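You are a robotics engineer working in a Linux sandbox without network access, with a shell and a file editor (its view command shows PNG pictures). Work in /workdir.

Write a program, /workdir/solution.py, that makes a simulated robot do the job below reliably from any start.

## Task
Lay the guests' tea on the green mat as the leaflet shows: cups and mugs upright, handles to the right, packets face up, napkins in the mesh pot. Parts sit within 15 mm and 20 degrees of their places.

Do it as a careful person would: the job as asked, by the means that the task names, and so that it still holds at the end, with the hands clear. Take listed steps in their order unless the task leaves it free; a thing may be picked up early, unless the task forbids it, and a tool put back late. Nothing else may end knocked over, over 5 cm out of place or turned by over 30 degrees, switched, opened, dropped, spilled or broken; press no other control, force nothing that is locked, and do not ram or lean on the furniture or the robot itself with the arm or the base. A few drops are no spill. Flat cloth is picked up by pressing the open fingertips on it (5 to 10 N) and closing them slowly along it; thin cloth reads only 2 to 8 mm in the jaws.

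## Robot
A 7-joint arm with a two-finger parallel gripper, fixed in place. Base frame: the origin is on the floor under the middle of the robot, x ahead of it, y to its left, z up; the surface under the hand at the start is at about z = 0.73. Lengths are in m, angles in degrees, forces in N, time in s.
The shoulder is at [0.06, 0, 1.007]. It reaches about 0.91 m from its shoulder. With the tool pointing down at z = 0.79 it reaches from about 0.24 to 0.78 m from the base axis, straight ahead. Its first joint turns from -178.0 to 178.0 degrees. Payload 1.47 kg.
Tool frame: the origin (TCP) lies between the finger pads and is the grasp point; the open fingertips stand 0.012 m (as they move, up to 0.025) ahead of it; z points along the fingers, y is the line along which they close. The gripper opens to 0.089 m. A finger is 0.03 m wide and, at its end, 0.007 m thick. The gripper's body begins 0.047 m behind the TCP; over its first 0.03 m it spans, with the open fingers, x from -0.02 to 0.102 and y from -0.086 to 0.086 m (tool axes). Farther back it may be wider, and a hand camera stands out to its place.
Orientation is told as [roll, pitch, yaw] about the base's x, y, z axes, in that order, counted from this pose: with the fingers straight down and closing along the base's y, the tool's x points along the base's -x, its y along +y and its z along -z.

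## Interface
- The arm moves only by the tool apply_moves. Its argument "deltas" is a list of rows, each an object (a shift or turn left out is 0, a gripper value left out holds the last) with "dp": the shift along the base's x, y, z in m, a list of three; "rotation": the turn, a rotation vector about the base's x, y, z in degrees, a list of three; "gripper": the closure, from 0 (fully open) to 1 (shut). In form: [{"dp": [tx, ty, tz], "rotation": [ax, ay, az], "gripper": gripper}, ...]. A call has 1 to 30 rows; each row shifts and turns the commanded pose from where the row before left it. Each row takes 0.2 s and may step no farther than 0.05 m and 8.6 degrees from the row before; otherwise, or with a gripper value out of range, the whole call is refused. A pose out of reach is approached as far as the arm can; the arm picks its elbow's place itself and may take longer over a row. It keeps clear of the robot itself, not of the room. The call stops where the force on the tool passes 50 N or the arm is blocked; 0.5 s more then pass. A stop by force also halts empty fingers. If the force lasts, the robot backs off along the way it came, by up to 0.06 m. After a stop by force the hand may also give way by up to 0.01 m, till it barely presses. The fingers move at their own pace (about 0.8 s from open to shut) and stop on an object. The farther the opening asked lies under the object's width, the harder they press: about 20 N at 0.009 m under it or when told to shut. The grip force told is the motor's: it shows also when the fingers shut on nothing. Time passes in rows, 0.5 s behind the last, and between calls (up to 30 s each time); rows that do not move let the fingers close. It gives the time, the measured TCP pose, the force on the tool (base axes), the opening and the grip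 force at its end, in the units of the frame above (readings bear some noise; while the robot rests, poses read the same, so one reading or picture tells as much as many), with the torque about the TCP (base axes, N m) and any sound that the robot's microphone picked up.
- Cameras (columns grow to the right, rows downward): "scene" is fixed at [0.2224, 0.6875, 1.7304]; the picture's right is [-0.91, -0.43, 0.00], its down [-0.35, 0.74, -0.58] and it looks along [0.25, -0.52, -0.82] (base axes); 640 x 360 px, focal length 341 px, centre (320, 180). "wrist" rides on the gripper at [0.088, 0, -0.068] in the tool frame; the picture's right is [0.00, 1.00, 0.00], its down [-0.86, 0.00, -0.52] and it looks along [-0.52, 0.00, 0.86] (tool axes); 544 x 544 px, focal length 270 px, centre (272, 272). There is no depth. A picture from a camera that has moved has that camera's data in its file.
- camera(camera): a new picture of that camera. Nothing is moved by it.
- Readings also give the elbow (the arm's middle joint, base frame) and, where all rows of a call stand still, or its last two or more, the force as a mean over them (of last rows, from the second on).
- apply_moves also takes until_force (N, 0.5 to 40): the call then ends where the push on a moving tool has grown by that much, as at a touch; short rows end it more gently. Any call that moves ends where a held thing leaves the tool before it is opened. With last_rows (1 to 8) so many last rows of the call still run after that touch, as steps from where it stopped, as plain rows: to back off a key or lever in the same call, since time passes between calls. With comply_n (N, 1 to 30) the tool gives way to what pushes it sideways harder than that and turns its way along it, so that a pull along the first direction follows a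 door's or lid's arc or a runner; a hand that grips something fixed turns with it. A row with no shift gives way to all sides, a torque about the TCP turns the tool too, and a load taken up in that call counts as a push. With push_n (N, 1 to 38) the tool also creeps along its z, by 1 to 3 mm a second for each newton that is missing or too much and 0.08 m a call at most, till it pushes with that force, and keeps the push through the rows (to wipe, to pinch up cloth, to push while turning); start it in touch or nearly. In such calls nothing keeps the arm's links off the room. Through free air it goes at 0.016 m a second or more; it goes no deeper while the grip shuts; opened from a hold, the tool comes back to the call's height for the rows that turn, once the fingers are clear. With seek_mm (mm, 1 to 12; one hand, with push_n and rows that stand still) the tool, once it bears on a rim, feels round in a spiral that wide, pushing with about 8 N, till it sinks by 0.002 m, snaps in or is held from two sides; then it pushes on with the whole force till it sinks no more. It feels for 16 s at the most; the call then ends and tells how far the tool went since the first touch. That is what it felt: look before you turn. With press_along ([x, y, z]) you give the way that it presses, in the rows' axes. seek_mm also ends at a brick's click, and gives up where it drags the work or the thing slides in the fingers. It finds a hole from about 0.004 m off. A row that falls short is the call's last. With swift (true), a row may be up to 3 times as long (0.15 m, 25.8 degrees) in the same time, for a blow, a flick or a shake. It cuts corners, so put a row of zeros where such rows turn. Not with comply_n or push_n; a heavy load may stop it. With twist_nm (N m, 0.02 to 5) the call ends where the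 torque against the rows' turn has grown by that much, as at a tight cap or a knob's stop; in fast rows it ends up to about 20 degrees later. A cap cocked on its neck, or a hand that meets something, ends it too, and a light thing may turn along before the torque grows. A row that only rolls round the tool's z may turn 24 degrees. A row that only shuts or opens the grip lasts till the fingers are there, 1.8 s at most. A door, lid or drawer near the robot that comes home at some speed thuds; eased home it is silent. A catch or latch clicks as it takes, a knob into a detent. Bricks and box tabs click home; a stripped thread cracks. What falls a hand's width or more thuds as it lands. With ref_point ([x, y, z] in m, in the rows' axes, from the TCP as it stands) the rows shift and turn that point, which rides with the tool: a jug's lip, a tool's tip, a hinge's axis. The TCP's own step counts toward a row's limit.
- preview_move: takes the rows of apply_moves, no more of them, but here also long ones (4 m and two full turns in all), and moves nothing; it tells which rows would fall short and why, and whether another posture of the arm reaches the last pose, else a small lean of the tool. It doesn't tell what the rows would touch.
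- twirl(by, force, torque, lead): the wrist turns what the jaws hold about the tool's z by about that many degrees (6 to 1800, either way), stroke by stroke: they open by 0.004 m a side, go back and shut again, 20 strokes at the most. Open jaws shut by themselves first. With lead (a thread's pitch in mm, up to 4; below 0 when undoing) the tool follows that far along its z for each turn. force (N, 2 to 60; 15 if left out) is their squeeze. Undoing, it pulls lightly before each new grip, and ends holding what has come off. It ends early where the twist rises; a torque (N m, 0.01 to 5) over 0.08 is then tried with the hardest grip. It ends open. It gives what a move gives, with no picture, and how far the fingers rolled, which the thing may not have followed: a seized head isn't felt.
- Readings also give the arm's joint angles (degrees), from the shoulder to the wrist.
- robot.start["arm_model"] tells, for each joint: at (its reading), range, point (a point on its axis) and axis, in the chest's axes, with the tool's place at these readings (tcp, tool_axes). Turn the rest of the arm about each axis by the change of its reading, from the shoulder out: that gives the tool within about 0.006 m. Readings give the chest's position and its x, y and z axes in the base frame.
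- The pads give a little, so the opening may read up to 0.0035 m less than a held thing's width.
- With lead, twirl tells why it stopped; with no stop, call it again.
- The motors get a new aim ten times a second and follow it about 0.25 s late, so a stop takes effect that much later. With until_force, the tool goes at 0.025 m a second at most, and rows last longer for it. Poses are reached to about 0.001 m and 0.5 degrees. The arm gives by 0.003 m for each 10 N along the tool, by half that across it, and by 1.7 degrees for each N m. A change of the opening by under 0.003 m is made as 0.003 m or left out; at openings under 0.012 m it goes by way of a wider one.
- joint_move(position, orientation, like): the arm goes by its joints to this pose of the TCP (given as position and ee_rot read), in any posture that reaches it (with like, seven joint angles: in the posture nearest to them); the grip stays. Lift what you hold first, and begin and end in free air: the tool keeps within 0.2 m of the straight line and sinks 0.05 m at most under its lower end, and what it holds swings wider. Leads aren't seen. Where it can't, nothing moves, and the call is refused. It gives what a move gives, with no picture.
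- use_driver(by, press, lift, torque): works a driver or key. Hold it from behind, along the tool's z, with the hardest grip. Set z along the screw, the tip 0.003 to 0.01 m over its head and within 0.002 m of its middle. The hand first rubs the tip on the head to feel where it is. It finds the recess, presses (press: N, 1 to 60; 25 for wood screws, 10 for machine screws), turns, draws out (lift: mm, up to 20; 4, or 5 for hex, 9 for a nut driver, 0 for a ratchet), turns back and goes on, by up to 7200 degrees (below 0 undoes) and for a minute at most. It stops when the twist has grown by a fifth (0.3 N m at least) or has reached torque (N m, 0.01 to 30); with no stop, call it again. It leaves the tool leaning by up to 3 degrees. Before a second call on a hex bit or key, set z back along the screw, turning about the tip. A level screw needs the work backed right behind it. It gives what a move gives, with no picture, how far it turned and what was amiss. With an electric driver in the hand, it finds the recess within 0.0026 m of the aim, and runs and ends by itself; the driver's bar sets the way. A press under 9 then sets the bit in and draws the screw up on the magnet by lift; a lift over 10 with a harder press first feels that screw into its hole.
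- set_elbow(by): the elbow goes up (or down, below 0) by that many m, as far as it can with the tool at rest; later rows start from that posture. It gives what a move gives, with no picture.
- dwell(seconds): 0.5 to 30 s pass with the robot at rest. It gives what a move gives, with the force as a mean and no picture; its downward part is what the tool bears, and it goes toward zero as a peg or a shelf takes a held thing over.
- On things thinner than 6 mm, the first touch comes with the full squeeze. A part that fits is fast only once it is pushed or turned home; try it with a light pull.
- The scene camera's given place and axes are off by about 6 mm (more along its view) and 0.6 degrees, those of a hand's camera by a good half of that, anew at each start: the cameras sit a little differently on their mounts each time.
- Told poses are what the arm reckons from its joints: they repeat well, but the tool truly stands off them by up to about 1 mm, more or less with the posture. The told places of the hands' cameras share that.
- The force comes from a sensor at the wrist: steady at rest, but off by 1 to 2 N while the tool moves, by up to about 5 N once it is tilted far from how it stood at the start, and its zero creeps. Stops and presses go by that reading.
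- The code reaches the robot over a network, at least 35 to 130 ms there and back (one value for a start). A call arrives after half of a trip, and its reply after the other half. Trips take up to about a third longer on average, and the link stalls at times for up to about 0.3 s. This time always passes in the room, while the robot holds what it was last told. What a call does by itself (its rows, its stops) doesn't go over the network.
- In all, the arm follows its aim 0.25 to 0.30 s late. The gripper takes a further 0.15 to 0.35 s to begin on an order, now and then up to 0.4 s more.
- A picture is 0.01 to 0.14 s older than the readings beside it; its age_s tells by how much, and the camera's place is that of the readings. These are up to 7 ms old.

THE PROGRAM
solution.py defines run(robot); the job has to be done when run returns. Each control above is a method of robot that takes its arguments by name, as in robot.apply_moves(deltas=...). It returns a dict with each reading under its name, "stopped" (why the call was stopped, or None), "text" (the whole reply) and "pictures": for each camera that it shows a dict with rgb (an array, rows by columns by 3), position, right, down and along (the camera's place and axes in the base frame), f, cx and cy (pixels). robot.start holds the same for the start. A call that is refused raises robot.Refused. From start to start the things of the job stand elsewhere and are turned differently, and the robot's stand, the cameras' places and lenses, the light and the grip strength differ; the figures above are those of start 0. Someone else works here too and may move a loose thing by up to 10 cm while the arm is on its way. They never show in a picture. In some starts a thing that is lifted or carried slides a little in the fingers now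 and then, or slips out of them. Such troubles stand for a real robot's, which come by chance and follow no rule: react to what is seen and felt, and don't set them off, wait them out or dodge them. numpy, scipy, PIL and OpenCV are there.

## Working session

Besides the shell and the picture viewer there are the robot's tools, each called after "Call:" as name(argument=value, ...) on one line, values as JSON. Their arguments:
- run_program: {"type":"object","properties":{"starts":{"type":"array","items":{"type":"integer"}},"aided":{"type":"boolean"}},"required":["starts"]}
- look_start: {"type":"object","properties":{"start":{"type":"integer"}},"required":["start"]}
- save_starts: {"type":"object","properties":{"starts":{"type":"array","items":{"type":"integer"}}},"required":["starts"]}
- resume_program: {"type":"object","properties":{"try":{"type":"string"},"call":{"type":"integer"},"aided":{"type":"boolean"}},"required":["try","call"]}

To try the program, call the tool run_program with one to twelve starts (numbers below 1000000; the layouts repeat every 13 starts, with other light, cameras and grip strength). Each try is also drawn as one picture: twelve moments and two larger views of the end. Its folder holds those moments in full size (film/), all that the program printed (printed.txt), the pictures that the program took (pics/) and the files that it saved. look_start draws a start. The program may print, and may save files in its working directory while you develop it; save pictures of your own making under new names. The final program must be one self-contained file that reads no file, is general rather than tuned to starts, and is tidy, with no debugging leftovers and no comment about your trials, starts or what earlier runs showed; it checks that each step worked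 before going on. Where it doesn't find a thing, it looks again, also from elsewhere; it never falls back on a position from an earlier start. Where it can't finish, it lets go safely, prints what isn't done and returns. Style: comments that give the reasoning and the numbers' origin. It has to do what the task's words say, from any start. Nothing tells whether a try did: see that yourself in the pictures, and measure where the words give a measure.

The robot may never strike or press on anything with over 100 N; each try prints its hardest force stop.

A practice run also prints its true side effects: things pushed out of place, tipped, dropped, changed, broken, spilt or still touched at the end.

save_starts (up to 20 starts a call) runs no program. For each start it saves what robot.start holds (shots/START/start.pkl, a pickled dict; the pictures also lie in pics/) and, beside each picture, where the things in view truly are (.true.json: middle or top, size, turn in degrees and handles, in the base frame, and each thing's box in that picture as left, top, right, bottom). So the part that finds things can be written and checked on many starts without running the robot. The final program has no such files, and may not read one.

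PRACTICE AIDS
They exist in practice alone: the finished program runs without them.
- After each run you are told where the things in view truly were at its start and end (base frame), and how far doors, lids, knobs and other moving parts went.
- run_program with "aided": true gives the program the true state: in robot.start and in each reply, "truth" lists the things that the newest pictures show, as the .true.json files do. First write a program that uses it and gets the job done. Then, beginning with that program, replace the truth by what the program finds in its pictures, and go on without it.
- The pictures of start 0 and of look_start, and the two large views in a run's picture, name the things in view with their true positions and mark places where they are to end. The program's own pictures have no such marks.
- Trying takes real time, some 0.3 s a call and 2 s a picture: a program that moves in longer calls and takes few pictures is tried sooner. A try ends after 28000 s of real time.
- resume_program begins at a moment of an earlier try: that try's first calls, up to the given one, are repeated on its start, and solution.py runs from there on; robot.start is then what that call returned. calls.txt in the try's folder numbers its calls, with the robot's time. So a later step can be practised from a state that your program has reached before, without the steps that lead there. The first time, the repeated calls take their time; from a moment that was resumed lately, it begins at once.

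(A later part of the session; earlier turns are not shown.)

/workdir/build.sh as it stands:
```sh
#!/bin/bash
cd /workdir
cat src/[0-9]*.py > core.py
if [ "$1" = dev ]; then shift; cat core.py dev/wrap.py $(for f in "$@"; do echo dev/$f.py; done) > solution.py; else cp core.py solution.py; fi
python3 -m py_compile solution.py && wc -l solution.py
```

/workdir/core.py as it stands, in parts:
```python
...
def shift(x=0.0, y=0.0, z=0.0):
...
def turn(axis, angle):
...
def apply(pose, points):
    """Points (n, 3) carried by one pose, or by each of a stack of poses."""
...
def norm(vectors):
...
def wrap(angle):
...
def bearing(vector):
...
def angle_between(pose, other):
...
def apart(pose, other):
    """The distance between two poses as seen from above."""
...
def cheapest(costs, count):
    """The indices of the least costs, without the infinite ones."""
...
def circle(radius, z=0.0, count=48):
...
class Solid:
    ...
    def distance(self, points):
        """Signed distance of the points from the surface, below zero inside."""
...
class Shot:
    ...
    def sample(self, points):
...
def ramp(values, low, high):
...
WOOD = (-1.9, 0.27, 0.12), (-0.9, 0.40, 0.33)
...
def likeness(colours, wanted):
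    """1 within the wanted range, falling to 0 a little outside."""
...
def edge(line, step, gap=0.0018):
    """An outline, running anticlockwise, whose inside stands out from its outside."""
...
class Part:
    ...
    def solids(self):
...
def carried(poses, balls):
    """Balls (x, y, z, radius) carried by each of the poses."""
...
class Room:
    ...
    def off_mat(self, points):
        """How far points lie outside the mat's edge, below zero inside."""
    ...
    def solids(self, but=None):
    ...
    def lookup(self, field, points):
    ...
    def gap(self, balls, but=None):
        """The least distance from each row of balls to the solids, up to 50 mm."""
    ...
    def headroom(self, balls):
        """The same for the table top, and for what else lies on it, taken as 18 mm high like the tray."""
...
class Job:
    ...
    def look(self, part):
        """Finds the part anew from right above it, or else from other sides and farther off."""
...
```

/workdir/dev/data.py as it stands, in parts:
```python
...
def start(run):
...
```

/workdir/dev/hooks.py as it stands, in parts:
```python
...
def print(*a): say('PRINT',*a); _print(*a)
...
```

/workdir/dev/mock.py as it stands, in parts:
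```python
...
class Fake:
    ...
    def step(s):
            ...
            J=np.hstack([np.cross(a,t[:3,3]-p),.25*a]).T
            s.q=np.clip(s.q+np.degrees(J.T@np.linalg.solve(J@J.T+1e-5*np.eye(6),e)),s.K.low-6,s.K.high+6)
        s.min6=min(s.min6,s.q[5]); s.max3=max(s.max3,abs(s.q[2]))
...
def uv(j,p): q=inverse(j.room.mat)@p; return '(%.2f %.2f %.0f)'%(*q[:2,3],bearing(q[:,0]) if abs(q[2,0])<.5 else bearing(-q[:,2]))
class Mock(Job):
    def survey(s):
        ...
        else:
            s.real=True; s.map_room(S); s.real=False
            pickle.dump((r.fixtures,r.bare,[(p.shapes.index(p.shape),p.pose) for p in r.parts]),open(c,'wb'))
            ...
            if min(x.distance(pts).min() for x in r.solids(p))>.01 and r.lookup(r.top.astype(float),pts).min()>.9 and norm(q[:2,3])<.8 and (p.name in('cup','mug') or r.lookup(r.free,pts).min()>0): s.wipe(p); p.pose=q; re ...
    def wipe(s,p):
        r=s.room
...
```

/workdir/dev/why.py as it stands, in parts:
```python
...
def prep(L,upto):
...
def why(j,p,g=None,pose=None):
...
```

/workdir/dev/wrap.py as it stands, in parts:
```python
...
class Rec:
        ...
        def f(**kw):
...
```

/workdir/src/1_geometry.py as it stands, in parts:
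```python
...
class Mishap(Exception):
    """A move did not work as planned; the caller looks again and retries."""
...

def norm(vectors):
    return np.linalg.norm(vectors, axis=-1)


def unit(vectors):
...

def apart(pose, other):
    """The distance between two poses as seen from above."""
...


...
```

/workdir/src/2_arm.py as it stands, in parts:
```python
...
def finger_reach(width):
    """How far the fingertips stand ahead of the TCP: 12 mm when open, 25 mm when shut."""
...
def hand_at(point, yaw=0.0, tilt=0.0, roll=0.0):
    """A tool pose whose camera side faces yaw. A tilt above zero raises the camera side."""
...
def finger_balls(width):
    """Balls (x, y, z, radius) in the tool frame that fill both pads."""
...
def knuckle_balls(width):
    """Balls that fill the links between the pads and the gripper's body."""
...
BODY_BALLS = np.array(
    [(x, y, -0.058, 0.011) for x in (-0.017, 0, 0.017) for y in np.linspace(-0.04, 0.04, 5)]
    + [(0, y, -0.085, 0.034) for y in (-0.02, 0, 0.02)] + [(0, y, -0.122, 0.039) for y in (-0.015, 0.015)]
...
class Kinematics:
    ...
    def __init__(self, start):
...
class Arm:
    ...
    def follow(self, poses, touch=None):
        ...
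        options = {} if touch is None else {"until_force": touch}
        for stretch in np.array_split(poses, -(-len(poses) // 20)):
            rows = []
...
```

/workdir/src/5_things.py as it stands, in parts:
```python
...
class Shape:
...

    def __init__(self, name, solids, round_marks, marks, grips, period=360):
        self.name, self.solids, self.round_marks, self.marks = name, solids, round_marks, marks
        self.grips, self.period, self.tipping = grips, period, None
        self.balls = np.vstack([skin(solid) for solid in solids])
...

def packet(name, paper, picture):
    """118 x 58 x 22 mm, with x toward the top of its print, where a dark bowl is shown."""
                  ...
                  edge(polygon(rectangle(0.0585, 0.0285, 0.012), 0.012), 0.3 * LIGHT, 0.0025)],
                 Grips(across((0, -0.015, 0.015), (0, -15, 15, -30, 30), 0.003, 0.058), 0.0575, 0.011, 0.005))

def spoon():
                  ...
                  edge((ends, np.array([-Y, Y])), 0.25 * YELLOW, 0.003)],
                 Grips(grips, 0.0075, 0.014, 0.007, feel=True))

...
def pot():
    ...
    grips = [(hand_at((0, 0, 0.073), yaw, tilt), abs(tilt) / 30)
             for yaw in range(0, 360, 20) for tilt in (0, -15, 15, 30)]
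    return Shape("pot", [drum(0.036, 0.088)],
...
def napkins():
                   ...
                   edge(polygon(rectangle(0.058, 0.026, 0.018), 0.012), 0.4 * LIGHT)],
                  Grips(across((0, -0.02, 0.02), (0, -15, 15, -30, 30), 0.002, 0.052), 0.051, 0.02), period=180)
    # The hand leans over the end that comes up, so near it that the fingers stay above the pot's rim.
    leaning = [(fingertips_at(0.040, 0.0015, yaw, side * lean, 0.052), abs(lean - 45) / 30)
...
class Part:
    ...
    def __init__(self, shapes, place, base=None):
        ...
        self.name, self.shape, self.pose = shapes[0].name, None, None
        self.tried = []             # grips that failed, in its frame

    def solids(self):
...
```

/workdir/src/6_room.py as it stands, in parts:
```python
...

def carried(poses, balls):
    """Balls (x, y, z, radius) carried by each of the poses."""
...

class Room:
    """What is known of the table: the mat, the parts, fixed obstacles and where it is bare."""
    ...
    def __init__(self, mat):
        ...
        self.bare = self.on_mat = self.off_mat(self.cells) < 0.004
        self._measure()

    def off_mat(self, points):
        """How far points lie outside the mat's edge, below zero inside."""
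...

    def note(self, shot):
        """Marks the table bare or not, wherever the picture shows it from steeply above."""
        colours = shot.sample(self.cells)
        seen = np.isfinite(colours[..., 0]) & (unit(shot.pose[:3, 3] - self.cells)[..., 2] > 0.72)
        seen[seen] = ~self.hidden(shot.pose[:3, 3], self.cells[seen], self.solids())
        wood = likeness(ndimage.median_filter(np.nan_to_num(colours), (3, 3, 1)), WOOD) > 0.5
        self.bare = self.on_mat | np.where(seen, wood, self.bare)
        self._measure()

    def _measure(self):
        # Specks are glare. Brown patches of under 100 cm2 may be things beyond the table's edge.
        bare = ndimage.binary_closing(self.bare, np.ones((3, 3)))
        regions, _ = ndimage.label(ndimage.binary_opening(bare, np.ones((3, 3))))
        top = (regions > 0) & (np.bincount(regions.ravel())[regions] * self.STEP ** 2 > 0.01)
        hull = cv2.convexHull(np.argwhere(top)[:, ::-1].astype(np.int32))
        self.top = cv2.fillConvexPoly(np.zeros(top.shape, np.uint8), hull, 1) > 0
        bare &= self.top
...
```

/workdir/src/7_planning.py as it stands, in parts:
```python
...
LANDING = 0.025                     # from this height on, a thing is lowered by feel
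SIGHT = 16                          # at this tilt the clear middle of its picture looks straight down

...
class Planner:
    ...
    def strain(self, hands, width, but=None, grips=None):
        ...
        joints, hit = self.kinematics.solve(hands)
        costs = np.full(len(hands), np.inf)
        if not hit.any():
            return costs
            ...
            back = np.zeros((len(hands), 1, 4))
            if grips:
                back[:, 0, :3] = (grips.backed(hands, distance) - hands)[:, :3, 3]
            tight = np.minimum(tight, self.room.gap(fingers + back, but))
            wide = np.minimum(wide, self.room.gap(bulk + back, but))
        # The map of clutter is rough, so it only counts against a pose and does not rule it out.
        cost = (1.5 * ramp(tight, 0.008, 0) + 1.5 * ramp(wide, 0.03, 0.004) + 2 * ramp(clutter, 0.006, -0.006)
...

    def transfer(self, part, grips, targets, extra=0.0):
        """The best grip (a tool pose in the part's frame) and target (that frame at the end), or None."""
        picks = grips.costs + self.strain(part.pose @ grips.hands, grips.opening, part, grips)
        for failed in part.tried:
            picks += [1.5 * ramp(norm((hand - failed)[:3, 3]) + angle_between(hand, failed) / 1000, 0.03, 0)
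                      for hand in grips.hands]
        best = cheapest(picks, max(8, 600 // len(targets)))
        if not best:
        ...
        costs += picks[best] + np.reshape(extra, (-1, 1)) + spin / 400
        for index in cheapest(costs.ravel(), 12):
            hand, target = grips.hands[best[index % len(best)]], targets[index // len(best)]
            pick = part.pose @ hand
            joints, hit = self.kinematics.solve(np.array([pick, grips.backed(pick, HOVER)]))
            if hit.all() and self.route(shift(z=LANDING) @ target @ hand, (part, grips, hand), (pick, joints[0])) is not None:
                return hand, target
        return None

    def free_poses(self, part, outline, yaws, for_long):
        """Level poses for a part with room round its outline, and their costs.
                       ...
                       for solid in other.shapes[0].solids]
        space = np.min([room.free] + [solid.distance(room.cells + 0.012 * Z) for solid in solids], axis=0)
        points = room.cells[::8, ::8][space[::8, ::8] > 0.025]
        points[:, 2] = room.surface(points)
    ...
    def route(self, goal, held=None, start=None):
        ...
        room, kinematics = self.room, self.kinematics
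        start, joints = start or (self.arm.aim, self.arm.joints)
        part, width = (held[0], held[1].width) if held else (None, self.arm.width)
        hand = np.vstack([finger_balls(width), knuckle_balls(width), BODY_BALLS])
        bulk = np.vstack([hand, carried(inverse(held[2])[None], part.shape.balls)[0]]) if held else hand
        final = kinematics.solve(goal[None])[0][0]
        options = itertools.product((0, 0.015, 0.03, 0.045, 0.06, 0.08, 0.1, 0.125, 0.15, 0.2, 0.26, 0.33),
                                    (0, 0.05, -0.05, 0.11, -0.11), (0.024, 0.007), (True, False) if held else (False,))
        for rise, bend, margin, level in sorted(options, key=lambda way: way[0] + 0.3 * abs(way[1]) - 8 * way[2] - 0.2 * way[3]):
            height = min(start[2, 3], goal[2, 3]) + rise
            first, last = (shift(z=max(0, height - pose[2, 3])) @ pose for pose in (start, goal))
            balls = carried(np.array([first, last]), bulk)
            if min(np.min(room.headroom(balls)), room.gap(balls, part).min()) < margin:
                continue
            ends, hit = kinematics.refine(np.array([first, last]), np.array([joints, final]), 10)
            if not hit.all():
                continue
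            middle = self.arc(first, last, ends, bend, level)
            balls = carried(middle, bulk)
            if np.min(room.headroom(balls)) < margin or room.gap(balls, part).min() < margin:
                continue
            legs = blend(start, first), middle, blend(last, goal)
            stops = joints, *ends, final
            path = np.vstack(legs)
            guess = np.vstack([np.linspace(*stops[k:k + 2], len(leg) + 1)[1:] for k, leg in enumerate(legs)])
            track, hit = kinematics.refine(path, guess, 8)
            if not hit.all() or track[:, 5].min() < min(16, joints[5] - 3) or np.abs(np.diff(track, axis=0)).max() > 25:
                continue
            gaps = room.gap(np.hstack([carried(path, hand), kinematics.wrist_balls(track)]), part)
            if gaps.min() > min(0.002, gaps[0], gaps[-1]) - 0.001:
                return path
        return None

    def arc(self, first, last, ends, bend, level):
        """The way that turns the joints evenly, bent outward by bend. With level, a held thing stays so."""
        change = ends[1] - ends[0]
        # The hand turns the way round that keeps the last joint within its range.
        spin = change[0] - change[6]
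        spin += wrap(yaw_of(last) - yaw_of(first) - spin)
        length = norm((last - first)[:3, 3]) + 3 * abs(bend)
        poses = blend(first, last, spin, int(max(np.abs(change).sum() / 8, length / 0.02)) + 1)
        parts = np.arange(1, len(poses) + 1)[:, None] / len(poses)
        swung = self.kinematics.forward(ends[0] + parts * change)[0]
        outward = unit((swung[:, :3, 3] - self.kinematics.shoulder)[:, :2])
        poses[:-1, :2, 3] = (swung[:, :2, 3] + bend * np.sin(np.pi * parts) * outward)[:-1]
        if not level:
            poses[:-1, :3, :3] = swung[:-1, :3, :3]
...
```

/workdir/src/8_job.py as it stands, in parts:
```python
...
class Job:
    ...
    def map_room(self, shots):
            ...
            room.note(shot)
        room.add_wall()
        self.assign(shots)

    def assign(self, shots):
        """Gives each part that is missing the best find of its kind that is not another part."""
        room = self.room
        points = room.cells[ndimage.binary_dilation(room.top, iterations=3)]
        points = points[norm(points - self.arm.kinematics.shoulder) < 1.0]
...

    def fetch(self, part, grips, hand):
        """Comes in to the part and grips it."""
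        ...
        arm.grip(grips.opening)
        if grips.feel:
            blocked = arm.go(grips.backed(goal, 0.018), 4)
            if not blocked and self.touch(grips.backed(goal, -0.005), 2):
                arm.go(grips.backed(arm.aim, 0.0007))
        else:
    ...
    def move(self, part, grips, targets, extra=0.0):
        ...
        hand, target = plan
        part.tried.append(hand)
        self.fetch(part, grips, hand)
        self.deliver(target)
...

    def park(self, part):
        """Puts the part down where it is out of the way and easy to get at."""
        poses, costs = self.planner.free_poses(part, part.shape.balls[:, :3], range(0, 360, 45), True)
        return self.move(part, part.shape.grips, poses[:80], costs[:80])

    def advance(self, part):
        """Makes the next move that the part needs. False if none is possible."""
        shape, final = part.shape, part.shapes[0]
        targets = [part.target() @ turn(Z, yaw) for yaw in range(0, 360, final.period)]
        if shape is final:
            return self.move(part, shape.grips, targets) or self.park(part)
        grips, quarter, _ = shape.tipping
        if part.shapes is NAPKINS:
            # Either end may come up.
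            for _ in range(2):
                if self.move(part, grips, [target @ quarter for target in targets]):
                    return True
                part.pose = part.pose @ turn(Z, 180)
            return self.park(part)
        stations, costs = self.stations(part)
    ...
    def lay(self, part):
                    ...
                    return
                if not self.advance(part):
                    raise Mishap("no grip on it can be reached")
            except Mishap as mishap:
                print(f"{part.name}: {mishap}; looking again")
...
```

```bash
cd /workdir && python3 - <<'E'
p='src/2_arm.py'; s=open(p).read()
s=s.replace("-(-len(poses) // 20)","-(-len(poses) // (30 if touch else 12))"); open(p,'w').write(s)

p='src/7_planning.py'; s=open(p).read()
s=s.replace('''        costs = np.full(len(hands), np.inf)
        if not hit.any():''','''        if grips:
            hovering, near = self.kinematics.refine(grips.backed(hands, HOVER), joints, 8)
            hit &= near & (hovering[:, 3] > 27) & (hovering[:, 5] > 16)
        costs = np.full(len(hands), np.inf)
        if not hit.any():''')
s=s.replace('''            joints, hit = self.kinematics.solve(np.array([pick, grips.backed(pick, HOVER)]))
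            if hit.all() and self.route(shift(z=LANDING) @ target @ hand, (part, grips, hand), (pick, joints[0])) is not None:
                return hand, target
''','''            start = pick, self.kinematics.solve(pick[None])[0][0]
            if self.route(shift(z=LANDING) @ target @ hand, (part, grips, hand), start) is not None:
                return hand, target
            costs[:, index % len(best)] += 0.5
            costs[index // len(best)] += 0.5
            costs.flat[index] = np.inf
''').replace('''        for index in cheapest(costs.ravel(), 12):
''','''        for _ in range(8):
            index = costs.argmin()
            if np.isinf(costs.flat[index]):
                break
''')
old=s[s.index("        final = kinematics.solve(goal[None])[0][0]"):s.index("    def arc(")]
new='''        final = kinematics.solve(goal[None])[0][0]

        def clearance(poses):
            balls = carried(poses, bulk)
            return min(np.min(room.headroom(balls)), room.gap(balls, part).min())

        # The cost is the height, with more for a detour, a tilted load, or under 24 mm to spare.
        best, least = None, np.inf
        for rise in (0, 0.015, 0.03, 0.045, 0.06, 0.08, 0.1, 0.125, 0.15, 0.2, 0.26, 0.33):
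            height = min(start[2, 3], goal[2, 3]) + rise
            first, last = (shift(z=max(0, height - pose[2, 3])) @ pose for pose in (start, goal))
            if rise >= least or clearance(np.array([first, last])) < 0.005:
                continue
            ends, hit = kinematics.refine(np.array([first, last]), np.array([joints, final]), 10)
            for level, bend in itertools.product((True, False) if held else (False,), (0, 0.05, -0.05, 0.11, -0.11)):
                cost = rise + 0.3 * abs(bend) + 0.15 * (bool(held) and not level)
                if cost >= least or not hit.all():
                    continue
                legs = blend(start, first), self.arc(first, last, ends, bend, level), blend(last, goal)
                spare = clearance(legs[1])
                cost += 0.2 * ramp(spare, 0.024, 0.005)
                if spare > 0.005 and cost < least and self.passable(legs, (joints, *ends, final), hand, part):
                    best, least = np.vstack(legs), cost
        return best

    def passable(self, legs, stops, hand, part):
        """Whether the arm can follow the legs, between the joints of their ends, and keeps clear."""
        path = np.vstack(legs)
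        guess = np.vstack([np.linspace(*stops[k:k + 2], len(leg) + 1)[1:] for k, leg in enumerate(legs)])
        track, hit = self.kinematics.refine(path, guess, 8)
        if not hit.all() or track[:, 5].min() < min(15, stops[0][5] - 3) or np.abs(np.diff(track, axis=0)).max() > 25:
            return False
        # The wrist needs more room than the hand, since the arm picks its elbow's place itself.
        for balls, margin in ((carried(path, hand), 0.002), (self.kinematics.wrist_balls(track), 0.02)):
            gaps = self.room.gap(balls, part)
            if gaps.min() < min(margin, gaps[0], gaps[-1]) - 0.2 * margin:
                return False
        return True

'''
s=s.replace(old,new)
open(p,'w').write(s)

p='src/5_things.py'; s=open(p).read()
s=s.replace('''def packet(name''','''def askew(xs, z, width, skews):
    """Grips for a long thing beyond easy reach: leaning far, and askew, so that it turns in the jaws."""
    return [(shift(x) @ turn(Z, skew) @ fingertips_at(0, z, yaw, tilt, width), abs(x) / 0.06 + abs(tilt) / 30 + abs(skew) / 30)
            for x in xs for yaw in (0, 180) for skew in skews for tilt in (-45, -30, -15, 15, 30, 45, 55)]


def packet(name''',1)
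s=s.replace('''    def __init__(self, name, solids, round_marks, marks, grips, period=360):''','''    def __init__(self, name, solids, round_marks, marks, grips, far_grips=None, period=360):''')
s=s.replace('''        self.grips, self.period, self.tipping = grips, period, None''','''        self.grips, self.far_grips, self.period, self.tipping = grips, far_grips, period, None''')
s=s.replace('''0.003, 0.058), 0.0575, 0.011, 0.005))''','''0.003, 0.058), 0.0575, 0.011, 0.005),
                 Grips(askew((0, -0.02, 0.02), 0.003, 0.058, (0, -15, 15, -28, 28)), 0.0575, 0.031))''')
s=s.replace('''                 Grips(grips, 0.0075, 0.014, 0.007, feel=True))''','''                 Grips(grips, 0.0075, 0.014, 0.007, feel=True),
                 Grips(askew((0.012, -0.015, -0.04), 0.0, 0.008, (0, -15, 15, -30, 30, -45, 45)), 0.0075, 0.04, feel=True))''')
s=s.replace('''for yaw in range(0, 360, 20) for tilt in (0, -15, 15, 30)]''','''for yaw in range(0, 360, 15) for tilt in (0, -15, 15, 30, 45)]''')
s=s.replace('''0.002, 0.052), 0.051, 0.02), period=180)''','''0.002, 0.052), 0.051, 0.02),
                  Grips(askew((0, -0.025, 0.025), 0.002, 0.052, (0, -18, 18, -35, 35)), 0.051, 0.038), period=180)''')
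s=s.replace('''        self.tried = []             # grips that failed, in its frame''','''        self.tried = []             # grips that failed, in its frame
        self.parked = []            # poses from which it had to be put somewhere else''')
open(p,'w').write(s)

p='src/8_job.py'; s=open(p).read()
old=s[s.index("    def park(self"):s.index("    def advance(")]
new='''    def park(self, part):
        """Puts the part down where it is out of the way and easy to get at."""
        shape = part.shape
        part.parked.append(part.pose)
        anyhow = circle(norm(shape.balls[:, :2]).max(), 0, 16)
        for grips, outline in ((shape.grips, shape.balls[:, :3]), (shape.far_grips, anyhow)):
            if grips:
                poses, costs = self.planner.free_poses(part, outline, range(0, 360, 45), True)
                # It should end nearer to its last heading, and not as it has lain before.
                if shape.period == 360:
                    costs += ramp(np.abs(wrap(bearing(poses[:, :3, 0]) - bearing(part.place[:, 0]))), 90, 180)
                for before in part.parked:
                    costs += [3 * ramp(apart(pose, before) + angle_between(pose, before) / 1000, 0.12, 0.04) for pose in poses]
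                best = cheapest(costs, 100)
                if self.move(part, grips, poses[best], costs[best]):
                    return True
        return False

'''
s=s.replace(old,new)
s=s.replace("arm.go(grips.backed(arm.aim, 0.0007))","""# The fingertips come forward as they close.
                arm.go(grips.backed(arm.aim, 0.0007 + finger_reach(grips.width) - finger_reach(grips.opening)))""")
open(p,'w').write(s)
E
./build.sh dev hooks; cat > dev/all.sh <<'E'
#!/bin/bash
cd /workdir; export OMP_NUM_THREADS=1 OPENBLAS_NUM_THREADS=1
J=""; if [ "$1" = -j ]; then J="-j $2"; shift 2; fi
echo ${@:-0 1 2 3 4 5 6 7 8 9 10 11 12} | tr ' ' '\n' | xargs -P2 -I{} timeout 400 python3 dev/mock.py $J {} 2>&1 | sed 's/; looking again//g' | cut -c1-330
E
chmod +x dev/all.sh; dev/all.sh 1 2 4 6 7 8 9 11
```

```text
1544 solution.py
L1 seed None grips 26 pics 59 rows 3354 calls 553 min6 17 max3 47 t 51 {} []
L2 seed None grips 25 pics 57 rows 3328 calls 562 min6 19 max3 43 t 54 {} []
L6 seed None grips 23 pics 63 rows 2971 calls 485 min6 11 max3 70 t 55 {'spoon: no grip on it can be reached': 12, 'Not done: the spoon is not in its place.': 1} ['spoon(0.34 0.25 -125)']
L4 seed None grips 42 pics 91 rows 6248 calls 964 min6 -95 max3 175 t 88 {'pot: the arm stopped: it fell short': 12, 'Not done: the pot is not in its place.': 1} ['pot(0.34 0.28 -0)']
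L7 seed None grips 25 pics 56 rows 3229 calls 533 min6 23 max3 43 t 42 {} []
L8 seed None grips 25 pics 56 rows 3174 calls 520 min6 19 max3 34 t 41 {} []
L9 seed None grips 25 pics 57 rows 3168 calls 527 min6 15 max3 47 t 38 {} []
L11 seed None grips 34 pics 73 rows 3872 calls 662 min6 23 max3 43 t 97 {'spoon: there is no free way': 12, 'Not done: the spoon is not in its place.': 1} ['spoon(0.32 0.35 -126)']
```

```bash
cd /workdir && cat > /tmp/d.py <<'E'
import sys; sys.path.insert(0,'/workdir/dev')
from why import *
j=prep(6,9); p=[p for p in j.room.parts if p.name=='spoon' and p.pose[0,3]>.8][0]
print([uv(j,f.pose) for f in j.room.fixtures]); os.environ['N']='10'; why(j,p,p.shape.far_grips)
g=p.shape.far_grips; H=p.pose@g.hands; K=j.arm.kinematics; q,hit=K.solve(H); r=j.room
hb=r.gap(carried(H,BODY_BALLS),p); wb=r.gap(K.wrist_balls(q),p); fb=r.gap(carried(H,np.vstack([finger_balls(g.opening),knuckle_balls(g.opening)])),p)
for i in np.argsort(-np.minimum(hb,np.minimum(wb,fb+.004))*hit-hit)[:8]: print(g.hands[i][:3,3].round(3),H[i][:3,2].round(2),q[i].round(),hit[i],hb[i].round(3),wb[i].round(3),fb[i].round(3))
j=prep(4,11); why(j,j.room.parts[11])
j=prep(11,9); p=[p for p in j.room.parts if p.name=='spoon' and p.pose[0,3]>.7][0]; why(j,p)
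E
OMP_NUM_THREADS=1 python3 /tmp/d.py; python3 dev/show.py runs/010_start19 2 1 6 7
```

```text
['(-0.47 -0.08 -0)', '(-0.50 -0.08 -0)', '(0.26 -0.04 0)', '(0.28 -0.04 0)', '(0.36 -0.04 0)', '(0.53 -0.07 -7)']
spoon (0.34 0.25 -125) base [0.862 0.334] reach 1 hover 1 finite 0 of 294
   [ 0.032 -0.     0.026] yaw 180 dir [ 0.46  0.68 -0.57] [ 12  82  14  39  54  29 -88] True f 0.007 b -0.044 fl 0.026 c inf
[ 0.032 -0.     0.026] [ 0.46  0.68 -0.57] [ 12.  82.  14.  39.  54.  29. -88.] True -0.044 0.033 0.007
[-0.052  0.012  0.028] [-0.7  -0.13 -0.71] [19. 78.  8. 24.  0. 92. 14.] False -0.125 0.05 0.03
[-0.049  0.009  0.029] [-0.49 -0.09 -0.87] [21. 75.  4. 25.  1. 91. 13.] False -0.07 0.05 0.048
[-0.045  0.005  0.028] [-0.25 -0.05 -0.97] [23. 75.  2. 27.  1. 83. 13.] False -0.019 0.05 0.048
[-0.035 -0.005  0.028] [ 0.25  0.05 -0.97] [26. 75. -2. 37. -1. 51. 15.] False 0.033 0.05 0.035
[-0.031 -0.009  0.029] [ 0.49  0.09 -0.87] [26. 94. -6.  9. -3. 47. 19.] False 0.04 0.05 0.039
[-0.028 -0.012  0.028] [ 0.7   0.13 -0.71] [ 28.  87. -12.  30.  -8.  21.  29.] False 0.021 0.024 0.049
[-0.026 -0.014  0.026] [ 0.81  0.15 -0.57] [ 26. 102. -21.   8.  -9.  19.  37.] False -0.007 -0.018 0.05
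pot (0.34 0.28 -0) base [0.767 0.422] reach 7 hover 7 finite 1 of 120
   [0.    0.    0.073] yaw -15 dir [ 0.68 -0.18 -0.71] [ 40  78  -6  33 -41  48  78] True f 0.014 b 0.045 fl 0.091 c 0.65
   [0.    0.    0.073] yaw 0 dir [ 0.71 -0.   -0.71] [ 39  67 -10  55 -40  26  70] True f 0.002 b 0.030 fl 0.091 c inf
   [0.    0.    0.073] yaw 15 dir [ 0.48  0.13 -0.87] [ 33  71  -2  43 -11  38  25] True f 0.021 b 0.018 fl 0.104 c inf
   [0.    0.    0.073] yaw 30 dir [ 0.43  0.25 -0.87] [31 69  0 48 -1 34  1] True f 0.016 b 0.004 fl 0.104 c inf
   [0.    0.    0.073] yaw 45 dir [ 0.35  0.35 -0.87] [ 29  70   2  44  10  37 -23] True f 0.001 b -0.007 fl 0.104 c inf
   [0.    0.    0.073] yaw 60 dir [ 0.35  0.61 -0.71] [ 23  66  10  57  39  24 -68] True f -0.001 b -0.031 fl 0.091 c inf
   [0.    0.    0.073] yaw 75 dir [ 0.18  0.68 -0.71] [ 22  75   6  38  42  45 -78] True f 0.013 b -0.045 fl 0.091 c inf
spoon (0.32 0.35 -126) base [0.742 0.285] reach 20 hover 20 finite 19 of 70
   [ 0.01  -0.     0.028] yaw 180 dir [ 0.15  0.21 -0.97] [ 19  59   2  66  10  43 -41] True f 0.050 b 0.049 fl 0.068 c 0.00
   [-0.002 -0.     0.028] yaw 180 dir [ 0.15  0.21 -0.97] [ 20  62   1  61  10  45 -40] True f 0.050 b 0.050 fl 0.068 c 0.00
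   [-0.014 -0.     0.028] yaw 180 dir [ 0.15  0.21 -0.97] [ 21  65   1  55   9  48 -39] True f 0.050 b 0.050 fl 0.068 c 0.00
   [-0.026 -0.     0.028] yaw 180 dir [ 0.15  0.21 -0.97] [ 21  69   1  48   9  51 -38] True f 0.050 b 0.050 fl 0.068 c 0.00
   [-0.03  -0.     0.029] yaw 180 dir [ 0.29  0.41 -0.87] [ 18  60   6  69  25  28 -55] True f 0.050 b 0.050 fl 0.060 c 0.00
   [-0.02  -0.     0.029] yaw 180 dir [ 0.29  0.41 -0.87] [ 17  59   6  72  26  27 -56] True f 0.050 b 0.048 fl 0.060 c 0.16
   [-0.03   0.     0.029] yaw -0 dir [ 0.29  0.41 -0.87] [ 18  60   6  69  25  28 125] True f 0.050 b 0.037 fl 0.029 c 0.27
   [-0.036 -0.     0.028] yaw 180 dir [ 0.15  0.21 -0.97] [ 22  73   1  39   8  55 -37] True f 0.050 b 0.050 fl 0.068 c 0.31
   [-0.014  0.     0.028] yaw -0 dir [ 0.15  0.21 -0.97] [ 21  65   1  55   9  48 141] True f 0.050 b 0.032 fl 0.059 c 0.32
   [-0.026  0.     0.028] yaw -0 dir [ 0.15  0.21 -0.97] [ 21  69   1  48   9  51 142] True f 0.050 b 0.042 fl 0.059 c 0.33
```

View /workdir/view/s.png

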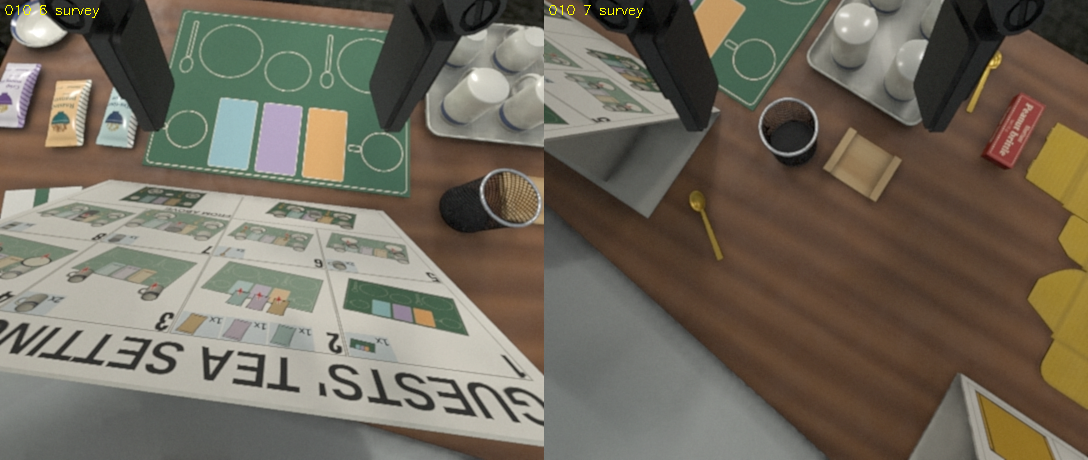

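```bash
cd /workdir && cat > /tmp/d.py <<'E'
import sys; sys.path.insert(0,'/workdir/dev')
from why import *
j=prep(4,11); p=j.room.parts[11]
f=j.robot; am=f.apply_moves
def A(**k):
    r=am(**k); print(' n',len(k['deltas']),np.round(r['position'],3),f.aim[:3,3].round(3),f.aim[:3,2].round(2),f.q.round().astype(int),'plain',f.K.solve(f.aim[None])[0][0].round().astype(int)); return r
f.apply_moves=A
try: j.look(p); j.advance(p)
except Mishap as e: print(e)
print('L11')
j=prep(11,9); p=[p for p in j.room.parts if p.name=='spoon' and p.pose[0,3]>.7][0]
f=j.robot; am=f.apply_moves; f.apply_moves=A
import traceback
try: j.look(p); j.advance(p)
except Mishap as e: traceback.print_exc(limit=-3); print(j.arm.joints)
E
OMP_NUM_THREADS=1 python3 /tmp/d.py 2>&1 | cut -c1-170
```

```text
Traceback (most recent call last):
  File "/workdir/dev/mock.py", line 69, in deliver
    Job.deliver(s,t); s.log[-1]+=' -> '+uv(s,t)+(' q%s'%s.arm.joints.round().astype(int).tolist() if V else '')
    ~~~~~~~~~~~^^^^^
  File "/workdir/core.py", line 1328, in deliver
    self.travel(shift(z=LANDING) @ goal)
    ~~~~~~~~~~~^^^^^^^^^^^^^^^^^^^^^^^^^
  File "/workdir/core.py", line 1283, in travel
    raise Mishap("there is no free way")
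core.Mishap: there is no free way
 n 11 [0.498 0.229 1.013] [0.498 0.229 1.013] [ 0.27  0.04 -0.96] [ 30  -7   0 122  -8  51  27] plain [ 30  -7   0 122  -8  51  27]
 n 10 [0.63  0.328 0.98 ] [0.63  0.328 0.98 ] [ 0.26  0.07 -0.96] [31 25  1 86 -6 54 20] plain [31 25  0 86 -5 54 20]
 n 10 [0.705 0.399 0.936] [0.705 0.399 0.936] [ 0.26  0.1  -0.96] [32 54  2 47 -6 64 14] plain [33 54  0 47 -4 64 13]
 n 11 [0.746 0.405 0.944] [0.746 0.405 0.944] [ 0.5  -0.09 -0.86] [ 39  65 -10  30 -14  64  40] plain [ 37  65  -2  30 -22  65  42]
 n 11 [0.767 0.422 0.884] [0.767 0.422 0.884] [ 0.68 -0.18 -0.71] [ 45  70 -21  37 -23  49  69] plain [ 40  70  -5  36 -40  53  73]
 n 1 [0.767 0.422 0.884] [0.767 0.422 0.884] [ 0.68 -0.18 -0.71] [ 42  70 -12  37 -32  51  71] plain [ 40  70  -5  36 -40  53  73]
 n 4 [0.767 0.422 0.816] [0.767 0.422 0.816] [ 0.68 -0.18 -0.71] [ 42  76 -14  36 -33  47  75] plain [ 40  76  -6  35 -41  49  77]
 n 7 [0.767 0.422 0.804] [0.767 0.422 0.804] [ 0.68 -0.18 -0.71] [ 42  78 -14  34 -33  46  76] plain [ 40  78  -6  33 -41  48  78]
 n 1 [0.767 0.422 0.804] [0.767 0.422 0.804] [ 0.68 -0.18 -0.71] [ 42  78 -14  34 -33  46  76] plain [ 40  78  -6  33 -41  48  78]
 n 12 [0.516 0.11  0.597] [0.722 0.387 0.954] [ 0.63 -0.23 -0.74] [ 32 118 -14  -3 -26 120  46] plain [ 40  49  -3  59 -41  55  80]
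 n 11 [0.387 0.335 1.014] [0.586 0.298 0.954] [ 0.46 -0.36 -0.81] [-175  -97  -48  118 -113  153  120] plain [ 41  22  -1  97 -41  60 101]
 n 11 [0.472 0.226 0.97 ] [0.47  0.226 0.954] [ 0.31 -0.49 -0.82] [-175 -116  -43  119 -166  171  100] plain [ 44   5   0 117 -37  70 117]
 n 11 [0.417 0.215 0.976] [0.398 0.163 0.954] [ 0.21 -0.63 -0.75] [-175 -116  -43  129 -152  178  123] plain [ 46  -4   1 128 -36  81 131]
 n 11 [0.3   0.242 0.885] [0.382 0.135 0.833] [ 0.19 -0.68 -0.71] [-175 -116  -65  139 -109  176  174] plain [ 44   8   1 137 -42  68 148]
the arm stopped: it fell short
L11
 n 12 [ 0.491 -0.012  0.996] [ 0.491 -0.012  0.996] [ 0.26 -0.01 -0.97] [-13 -19  10 136   5  48  -5] plain [ -2 -19   0 136   0  48  -1]
 n 12 [0.621 0.117 0.943] [0.621 0.117 0.943] [ 0.26 -0.01 -0.97] [ -6  12  20 112 -12  43  22] plain [ 13  11   0 112  -6  42  17]
 n 12 [0.676 0.285 0.894] [0.676 0.285 0.894] [ 0.28  0.   -0.96] [ 18  35  11  85 -19  47  37] plain [27 35 -1 86 -9 46 32]
 n 10 [0.71  0.289 0.876] [0.71  0.289 0.876] [ 0.23  0.06 -0.97] [21 44  6 73 -8 50 70] plain [25 44  0 73 -3 50 68]
 n 10 [0.74  0.296 0.856] [0.74  0.296 0.856] [ 0.18  0.13 -0.97] [ 23  54   0  59   3  55 108] plain [ 23  54   0  59   3  55 108]
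 n 10 [0.757 0.306 0.838] [0.757 0.306 0.838] [ 0.15  0.21 -0.97] [ 23  62  -3  46  13  59 142] plain [ 21  62   1  46   8  59 144]
 n 1 [0.757 0.306 0.838] [0.757 0.306 0.838] [ 0.15  0.21 -0.97] [ 23  62  -3  46  13  59 142] plain [ 21  62   1  46   8  59 144]
 n 4 [0.757 0.306 0.776] [0.757 0.306 0.776] [ 0.15  0.21 -0.97] [ 23  67  -3  48  13  53 141] plain [ 21  67   1  48   9  53 143]
 n 12 [0.757 0.306 0.753] [0.757 0.306 0.753] [ 0.15  0.21 -0.97] [ 23  69  -3  47  13  51 141] plain [ 21  69   1  47   9  51 142]
 n 1 [0.757 0.306 0.753] [0.757 0.306 0.753] [ 0.15  0.21 -0.97] [ 23  69  -3  47  13  51 141] plain [ 21  69   1  47   9  51 142]
[ 22.8755547   69.44762309  -2.50534107  47.27328476  13.20728162
  51.21481818 140.66932603]
```

```bash
cd /workdir && cat > /tmp/d.py <<'E'
import sys; sys.path.insert(0,'/workdir/dev')
from why import *
j=prep(11,9); p=[p for p in j.room.parts if p.name=='spoon' and p.pose[0,3]>.7][0]
P=j.planner; pa=P.passable; n=[0]
def pas(legs,stops,hand,part):
    r=pa(legs,stops,hand,part)
    if part and n[0]<400:
        path=np.vstack(legs); guess = np.vstack([np.linspace(*stops[k:k + 2], len(leg) + 1)[1:] for k, leg in enumerate(legs)])
        track,hit=P.kinematics.refine(path,guess,8); g=j.room.gap(carried(path,hand),part); w=j.room.gap(P.kinematics.wrist_balls(track),part)
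        n[0]+=1
        if r or n[0]%12==0: print(bool(j.held),r,hit.all(),'j6 %.0f step %.0f'%(track[:,5].min(),np.abs(np.diff(track,axis=0)).max()),np.round([g.min(),g[0],g[-1],w.min(),w[0],w[-1]],4),stops[0].round(),stops[-1].round(),round(legs[0][-1][2,3],3))
    return r
P.passable=pas
try: j.look(p); j.advance(p)
except Mishap as e: print(e)
E
OMP_NUM_THREADS=1 python3 /tmp/d.py 2>&1 | cut -c1-200 | tail -20
```

```text
False True True j6 45 step 9 [0.0073 0.0432 0.0087 0.05   0.05   0.05  ] [ 21.  69.   1.  48.   9.  51. 142.] [-38.   7.   0. 140. -13.  45. -28.] 0.908
there is no free way
```

```bash
cd /workdir && python3 - <<'E'
p='src/7_planning.py'; s=open(p).read()
s=s.replace('''        start, joints = start or (self.arm.aim, self.arm.joints)
''','''        # A plan made ahead keeps a reserve, so that it still passes when the time comes.
        reserve = 1 if start else 0
        start, joints = start or (self.arm.aim, self.arm.joints)
        tight = 0.003 + 0.006 * reserve
''')
s=s.replace("clearance(np.array([first, last])) < 0.005","clearance(np.array([first, last])) < tight")
s=s.replace('''            for level, bend in itertools.product((True, False) if held else (False,), (0, 0.05, -0.05, 0.11, -0.11)):
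                cost = rise + 0.3 * abs(bend) + 0.15 * (bool(held) and not level)
''','''            for level, bend in itertools.product((True, False) if held else (False,), BENDS):
                cost = rise + 0.3 * abs(bend[0]) + 1.1 * bend[1] + 0.15 * (bool(held) and not level)
''')
s=s.replace("if spare > 0.005 and cost < least and self.passable(legs, (joints, *ends, final), hand, part):","if spare > tight and cost < least and self.passable(legs, (joints, *ends, final), hand, part, reserve):")
s=s.replace("def passable(self, legs, stops, hand, part):","def passable(self, legs, stops, hand, part, reserve):")
s=s.replace('''        if not hit.all() or track[:, 5].min() < min(15, stops[0][5] - 3) or np.abs(np.diff(track, axis=0)).max() > 25:
            return False
''','''        bent = track[:, [3, 5]] > np.minimum(np.add((25, 13), 2 * reserve), stops[0][[3, 5]] - 2)
        if not hit.all() or not bent.all() or np.abs(np.diff(track, axis=0)).max() > 30 - 6 * reserve:
            return False
''')
s=s.replace("gaps[-1]) - 0.2 * margin:","gaps[-1]) - (0.4 - 0.2 * reserve) * margin:")
s=s.replace('''bent outward by bend. With level''','''with a bend (outward, up). With level''')
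s=s.replace("length = norm((last - first)[:3, 3]) + 3 * abs(bend)","length = norm((last - first)[:3, 3]) + 3 * norm(bend)")
s=s.replace('''        poses[:-1, :2, 3] = (swung[:, :2, 3] + bend * np.sin(np.pi * parts) * outward)[:-1]
''','''        bulge = np.sin(np.pi / 2 * np.minimum(1, 3 * np.minimum(parts, 1 - parts)))
        poses[:-1, :2, 3] = (swung[:, :2, 3] + bend[0] * bulge * outward)[:-1]
        poses[:, 2, 3] += bend[1] * bulge[:, 0]
''')
s=s.replace('''SIGHT = 16 ''','''BENDS = (0, 0), (0.05, 0), (-0.05, 0), (0.11, 0), (-0.11, 0), (-0.18, 0), (-0.06, 0.07), (-0.15, 0.12)
SIGHT = 16 ''')

s=s.replace('''    def free_poses(self''','''    def pull(self, part):
        """A hand pose that presses on the part and the level way that draws it nearest, or None."""
        room, presses = self.room, part.shape.presses
        hands = part.pose @ presses.hands
        costs = presses.costs + self.strain(hands, 0, part, presses)
        spot = apply(part.pose, [part.shape.press_spot])[0]
        # It may not be drawn over anything, nor over the mat's edge.
        space = self.space(room.solids(part))
        inward = bearing(self.kinematics.shoulder - spot)
        plans = []
        for off, length in itertools.product(range(-75, 76, 15), (0.04, 0.07, 0.1, 0.14)):
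            way = length * turn(Z, inward + off)[:3, 0]
            steps = np.linspace(0, 1, 6)[1:, None] * way
            margins = room.lookup(space, apply(part.pose, part.shape.balls[:, :3]) + steps[:, None]).min(axis=1)
            sides = room.off_mat(spot + steps) < 0
            if margins[-1] > 0.01 and margins.min() > 0.002 and sides.all() == sides.any():
                gain = norm((spot - self.kinematics.shoulder)[:2]) - norm((spot + way - self.kinematics.shoulder)[:2])
                plans.append((ramp(margins[-1], 0.05, 0.01) - gain / 0.04, steps))
        best = cheapest(costs, 40)
        options = []
        for cost, steps in plans if best else []:
            along = np.array([shift(*step) @ hands[index] for index in best for step in steps])
            totals = cost + costs[best] + self.strain(along, 0, part, presses).reshape(len(best), -1).max(axis=1)
            options += [(totals[index], hands[best[index]], steps[-1]) for index in cheapest(totals, 1)]
        return min(options, key=lambda option: option[0])[1:] if options else None

    def space(self, solids):
        """For each cell of the table, how far it is to the solids, to clutter or to the edge."""
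        return np.min([self.room.free] + [solid.distance(self.room.cells + 0.012 * Z) for solid in solids], axis=0)

    def free_poses(self''')
s=s.replace("        space = np.min([room.free] + [solid.distance(room.cells + 0.012 * Z) for solid in solids], axis=0)\n","        space = self.space(solids)\n")
open(p,'w').write(s)
p='dev/mock.py'; s=open(p).read()
s=s.replace("s.q=np.clip(s.q+np.degrees(J.T@np.linalg.solve(J@J.T+1e-5*np.eye(6),e)),","s.q=np.clip(s.q+np.clip(np.degrees(J.T@np.linalg.solve(J@J.T+1e-4*np.eye(6),e)),-10,10),")
open(p,'w').write(s)
E
```

```text
(no output)
```

```bash
cd /workdir && python3 - <<'E'
p='src/7_planning.py'; s=open(p).read()
s=s.replace("        spot = apply(part.pose, [part.shape.press_spot])[0]\n","        spot = part.pose[:3, 3]\n")
s=s.replace("room, presses = self.room, part.shape.presses\n        hands = part.pose @ presses.hands\n        costs = presses.costs + self.strain(hands, 0, part, presses)","room, presses = self.room, part.shape.presses\n        hands = part.pose @ presses.hands\n        costs = self.picks(part, presses)")
s=s.replace('''    def transfer(self, part, grips, targets, extra=0.0):
        """The best grip (a tool pose in the part's frame) and target (that frame at the end), or None."""
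        picks = grips.costs + self.strain(part.pose @ grips.hands, grips.opening, part, grips)
        for failed in part.tried:
            picks += [1.5 * ramp(norm((hand - failed)[:3, 3]) + angle_between(hand, failed) / 1000, 0.03, 0)
                      for hand in grips.hands]
''','''    def picks(self, part, grips):
        """The cost of each grip on the part as it lies; those like one that failed cost more."""
        costs = grips.costs + self.strain(part.pose @ grips.hands, grips.opening, part, grips)
        for failed in part.tried:
            costs += [1.5 * ramp(unlikeness(hand, failed), 0.03, 0) for hand in grips.hands]
        return costs

    def transfer(self, part, grips, targets, extra=0.0):
        """The best grip (a tool pose in the part's frame) and target (that frame at the end), or None."""
        picks = self.picks(part, grips)
''')
s=s.replace("options += [(totals[index], hands[best[index]], steps[-1])","options += [(totals[index], presses.hands[best[index]], steps[-1])")
s=s.replace('"""A hand pose that presses on the part and the level way that draws it nearest, or None."""','"""A hand pose (in its frame) that presses on the part and the way to draw it nearer, or None."""')
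open(p,'w').write(s)

p='src/1_geometry.py'; s=open(p).read()
s=s.replace('''def apart(pose''','''def unlikeness(pose, other):
    """How much two poses differ, with a degree counted as a millimetre."""
    return norm((pose - other)[:3, 3]) + angle_between(pose, other) / 1000


def apart(pose''',1)
open(p,'w').write(s)

p='src/5_things.py'; s=open(p).read()
s=s.replace('''def packet(name''','''def pressing(x, z):
    """Poses in which the shut fingers' lowest point is at (x, 0, z), to draw a flat thing along."""
    options = []
    for yaw, tilt, roll in itertools.product(range(0, 360, 15), (20, 30, 40, 50), (0, -15, 15, -30, 30)):
        hand = hand_at((0, 0, 0), yaw, tilt, roll)
        balls = carried(hand[None], finger_balls(0))[0]
        bottoms = balls[:, :3] - balls[:, 3:] * Z
        lowest = bottoms[bottoms[:, 2] < bottoms[:, 2].min() + 0.0005].mean(axis=0)
        options.append((shift(x, 0, z) @ shift(*-lowest) @ hand, tilt / 60 + abs(roll) / 60))
    return Grips(options, 0, 0)


def packet(name''',1)
s=s.replace("grips, far_grips=None, period=360):","grips, far_grips=None, presses=None, period=360):")
s=s.replace("self.grips, self.far_grips, self.period, self.tipping = grips, far_grips, period, None","self.grips, self.far_grips, self.presses = grips, far_grips, presses\n        self.period, self.tipping = period, None")
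s=s.replace("0.0575, 0.031))","0.0575, 0.031),\n                 pressing(0, 0.022))")
s=s.replace("0.0075, 0.04, feel=True))","0.0075, 0.04, feel=True),\n                 pressing(0.039, 0.002))")
s=s.replace("0.051, 0.038), period=180)","0.051, 0.038),\n                  pressing(0, 0.018), period=180)")
open(p,'w').write(s)

p='src/6_room.py'; s=open(p).read()
c=s[s.index("def carried"):s.index("class Room")]
s=s.replace(c,'')
old=s[s.index("    def note("):s.index("    def _measure")]
new='''    def note(self, shot):
        """Marks the table bare or not, wherever the picture shows it from steeply above."""
        colours, eye = shot.sample(self.cells), shot.pose[:3, 3]
        seen = np.isfinite(colours[..., 0]) & (unit(eye - self.cells)[..., 2] > 0.72)
        covered = np.zeros_like(seen)
        covered[seen] = self.hidden(eye, self.cells[seen], self.solids())
        covered = ndimage.binary_dilation(covered, iterations=3)
        seen[seen] = ~self.hidden(eye, self.cells[seen], self.fixtures)
        bare = self.on_mat | (likeness(ndimage.median_filter(np.nan_to_num(colours), (3, 3, 1)), WOOD) > 0.5)
        # Until it has been seen, the table under a part is taken to be as it is next to it.
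        nearest = ndimage.distance_transform_edt(covered | ~seen, return_distances=False, return_indices=True)
        self.bare = self.on_mat | np.where(seen & ~(covered & self.known), bare[tuple(nearest)], self.bare)
        self.known |= seen & ~covered
        self._measure()

'''
s=s.replace(old,new)
s=s.replace("        self._measure()\n\n    def off_mat","        self.known = np.zeros_like(self.bare)\n        self._measure()\n\n    def off_mat")
open(p,'w').write(s)
p='src/1_geometry.py'; s=open(p).read()
s=s.replace("def norm(vectors)",c+"def norm(vectors)",1); open(p,'w').write(s)

p='src/8_job.py'; s=open(p).read()
s=s.replace('''        room.add_wall()
        self.assign(shots)
''','''        room.add_wall()
        self.assign(shots)
        # Now that the parts are known, they can be told from what else lies on the table.
        room.known[:] = False
        for shot in shots:
            room.note(shot)
''')
s=s.replace("3 * ramp(apart(pose, before) + angle_between(pose, before) / 1000, 0.12, 0.04)","3 * ramp(unlikeness(pose, before), 0.12, 0.04)")
old=s[s.index("    def fetch(self"):s.index("        if grips.feel:")]
new='''    def approach(self, part, grips, hand):
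        """Brings the hand over the part, and makes sure that nobody has moved it meanwhile."""
        part.tried.append(hand)
        self.arm.grip(grips.opening)
        self.travel(grips.backed(part.pose @ hand, HOVER))
        if not self.still_there(part, self.shoot()):
            part.tried.pop()
            raise Mishap("it is no longer where it was")

    def fetch(self, part, grips, hand):
        """Comes in to the part and grips it."""
        arm, goal = self.arm, part.pose @ hand
        self.approach(part, grips, hand)
'''
s=s.replace(old,new)
s=s.replace("        part.tried.append(hand)\n        self.fetch(","        self.fetch(")
s=s.replace('''    def advance(self''','''    def draw_near(self, part):
        """Presses a fingertip on a flat part that no grip reaches, and draws it toward the robot."""
        plan = part.shape.presses and self.planner.pull(part)
        if not plan:
            return False
        arm, (hand, way) = self.arm, plan
        goal = part.pose @ hand
        self.approach(part, part.shape.presses, hand)
        if not arm.go(shift(z=0.015) @ goal, 4) and self.touch(shift(z=-0.008) @ goal, 2.5):
            # The arm gives by 0.3 mm for each newton, so half a millimetre more keeps the press light.
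            arm.go(shift(*way) @ shift(z=-0.0005) @ arm.aim, 12)
            part.pose = shift(*(arm.pose - goal)[:2, 3]) @ part.pose
        self.drive(blend(arm.aim, shift(z=0.05) @ arm.aim))
        return True

    def make_room(self, part):
        """Parks the nearest of the later parts that may keep the hand from the part or from its place."""
        later = [other for other in self.room.parts[self.room.parts.index(part) + 1:] if other.pose is not None]
        costs = [min(apart(other.pose, part.pose), apart(other.pose, part.place)) - other.shape.height
                 + 0.1 * len(other.parked) for other in later]
        for index in cheapest(costs, 3):
            if costs[index] < 0.2 and not later[index].within(*PASSABLE):
                self.look(later[index])
                if self.park(later[index]):
                    self.look(later[index])
                    return True
        return False

    def advance(self''')
s=s.replace('''                if not self.advance(part):
                    raise Mishap("no grip on it can be reached")
''','''                if not (self.advance(part) or self.draw_near(part) or self.make_room(part)):
                    raise Mishap("no grip on it can be reached")
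''')
open(p,'w').write(s)

p='dev/mock.py'; s=open(p).read()
old=s[s.index("    def wipe("):s.index("    real=False")]
s=s.replace(old,"""    def wipe(s,p): pass
    def touch(s,goal,force):
        if not s.held and goal[2,3]<s.room.table+.03: goal=shift(z=.005)@goal; Job.touch(s,goal,force); return True
        return Job.touch(s,goal,force)
    def draw_near(s,p):
        a=uv(s,p.pose); r=Job.draw_near(s,p)
        if r: s.log.append('DRAW %s %s -> %s %s'%(p.name,a,uv(s,p.pose),s.arm.joints.round())); core.print('draw')
        return r
""")
open(p,'w').write(s)
E
rm /tmp/room_*; ./build.sh dev hooks; dev/all.sh 4 6 11 8; OMP_NUM_THREADS=1 python3 dev/mock.py -v 6 | tail -9 | cut -c1-170
```

```text
1648 solution.py
L4 seed None grips 19 pics 180 rows 7501 calls 1203 min6 9 max3 69 t 114 {'orange packet: the fingers met something': 11, 'purple packet: the fingers met something': 12, 'blue packet: the fingers met something': 12, 'saucer: the fingers met something': 23, 'napkins: the fingers met something': 12, 'Not done: the orange packet is
L6 seed None grips 23 pics 193 rows 7061 calls 1190 min6 13 max3 33 t 152 {'orange packet: the fingers met something': 12, 'purple packet: the fingers met something': 12, 'blue packet: the fingers met something': 12, 'saucer: the fingers met something': 24, 'spoon: no grip on it can be reached': 10, 'napkins: the fingers met som
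L11 seed None grips 18 pics 157 rows 6603 calls 1086 min6 10 max3 124 t 88 {'orange packet: the fingers met something': 12, 'purple packet: the fingers met something': 12, 'blue packet: the fingers met something': 12, 'saucer: the fingers met something': 24, 'Not done: the orange packet is not in its place.': 1, 'Not done: the p
L8 seed None grips 21 pics 163 rows 6925 calls 1167 min6 8 max3 120 t 100 {'orange packet: the fingers met something': 12, 'purple packet: the fingers met something': 12, 'blue packet: the fingers met something': 12, 'saucer: the fingers met something': 24, 'cup: the arm stopped: it fell short': 1, 'Not done: the orange packet i
   pot0 (0.16 0.29 -0) lean15 q[23, 54, 11, 69, -7, 43, -13] -> (0.15 0.26 -90) q[39, 58, -10, 60, -8, 59, 82]
   pot0 (0.15 0.26 -90) lean0 q[26, 62, 8, 49, -8, 69, -43] -> (0.15 0.26 135) q[35, 63, -12, 50, 12, 68, 84]
   spoon0 (-0.07 0.48 -173) lean0 q[49, 59, 11, 63, -11, 59, -126] -> (-0.08 0.07 0) q[33, 17, -11, 139, 8, 25, 15]
   pot0 (0.15 0.26 135) lean0 q[33, 62, -8, 49, 7, 69, 86] -> (-0.04 0.00 135) q[25, 10, -14, 137, 4, 33, 68]
   DRAW napkins (0.24 -0.33 -79) -> (0.24 -0.33 -79) [-29.  55.  14.  68.  -7.  40. -15.]
   DRAW napkins (0.24 -0.33 -79) -> (0.24 -0.33 -79) [-29.  60.  11.  56.   7.  52. -54.]
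   DRAW napkins (0.24 -0.33 -79) -> (0.24 -0.33 -79) [-22.  52.   1.  72.  17.  34.  -3.]
   DRAW napkins (0.24 -0.33 -79) -> (0.24 -0.33 -79) [-34.  59.  10.  61.  38.  52. -93.]
   DRAW napkins (0.24 -0.33 -79) -> (0.24 -0.33 -79) [-28.  61.  -0.  56.  41.  56. -36.]
```

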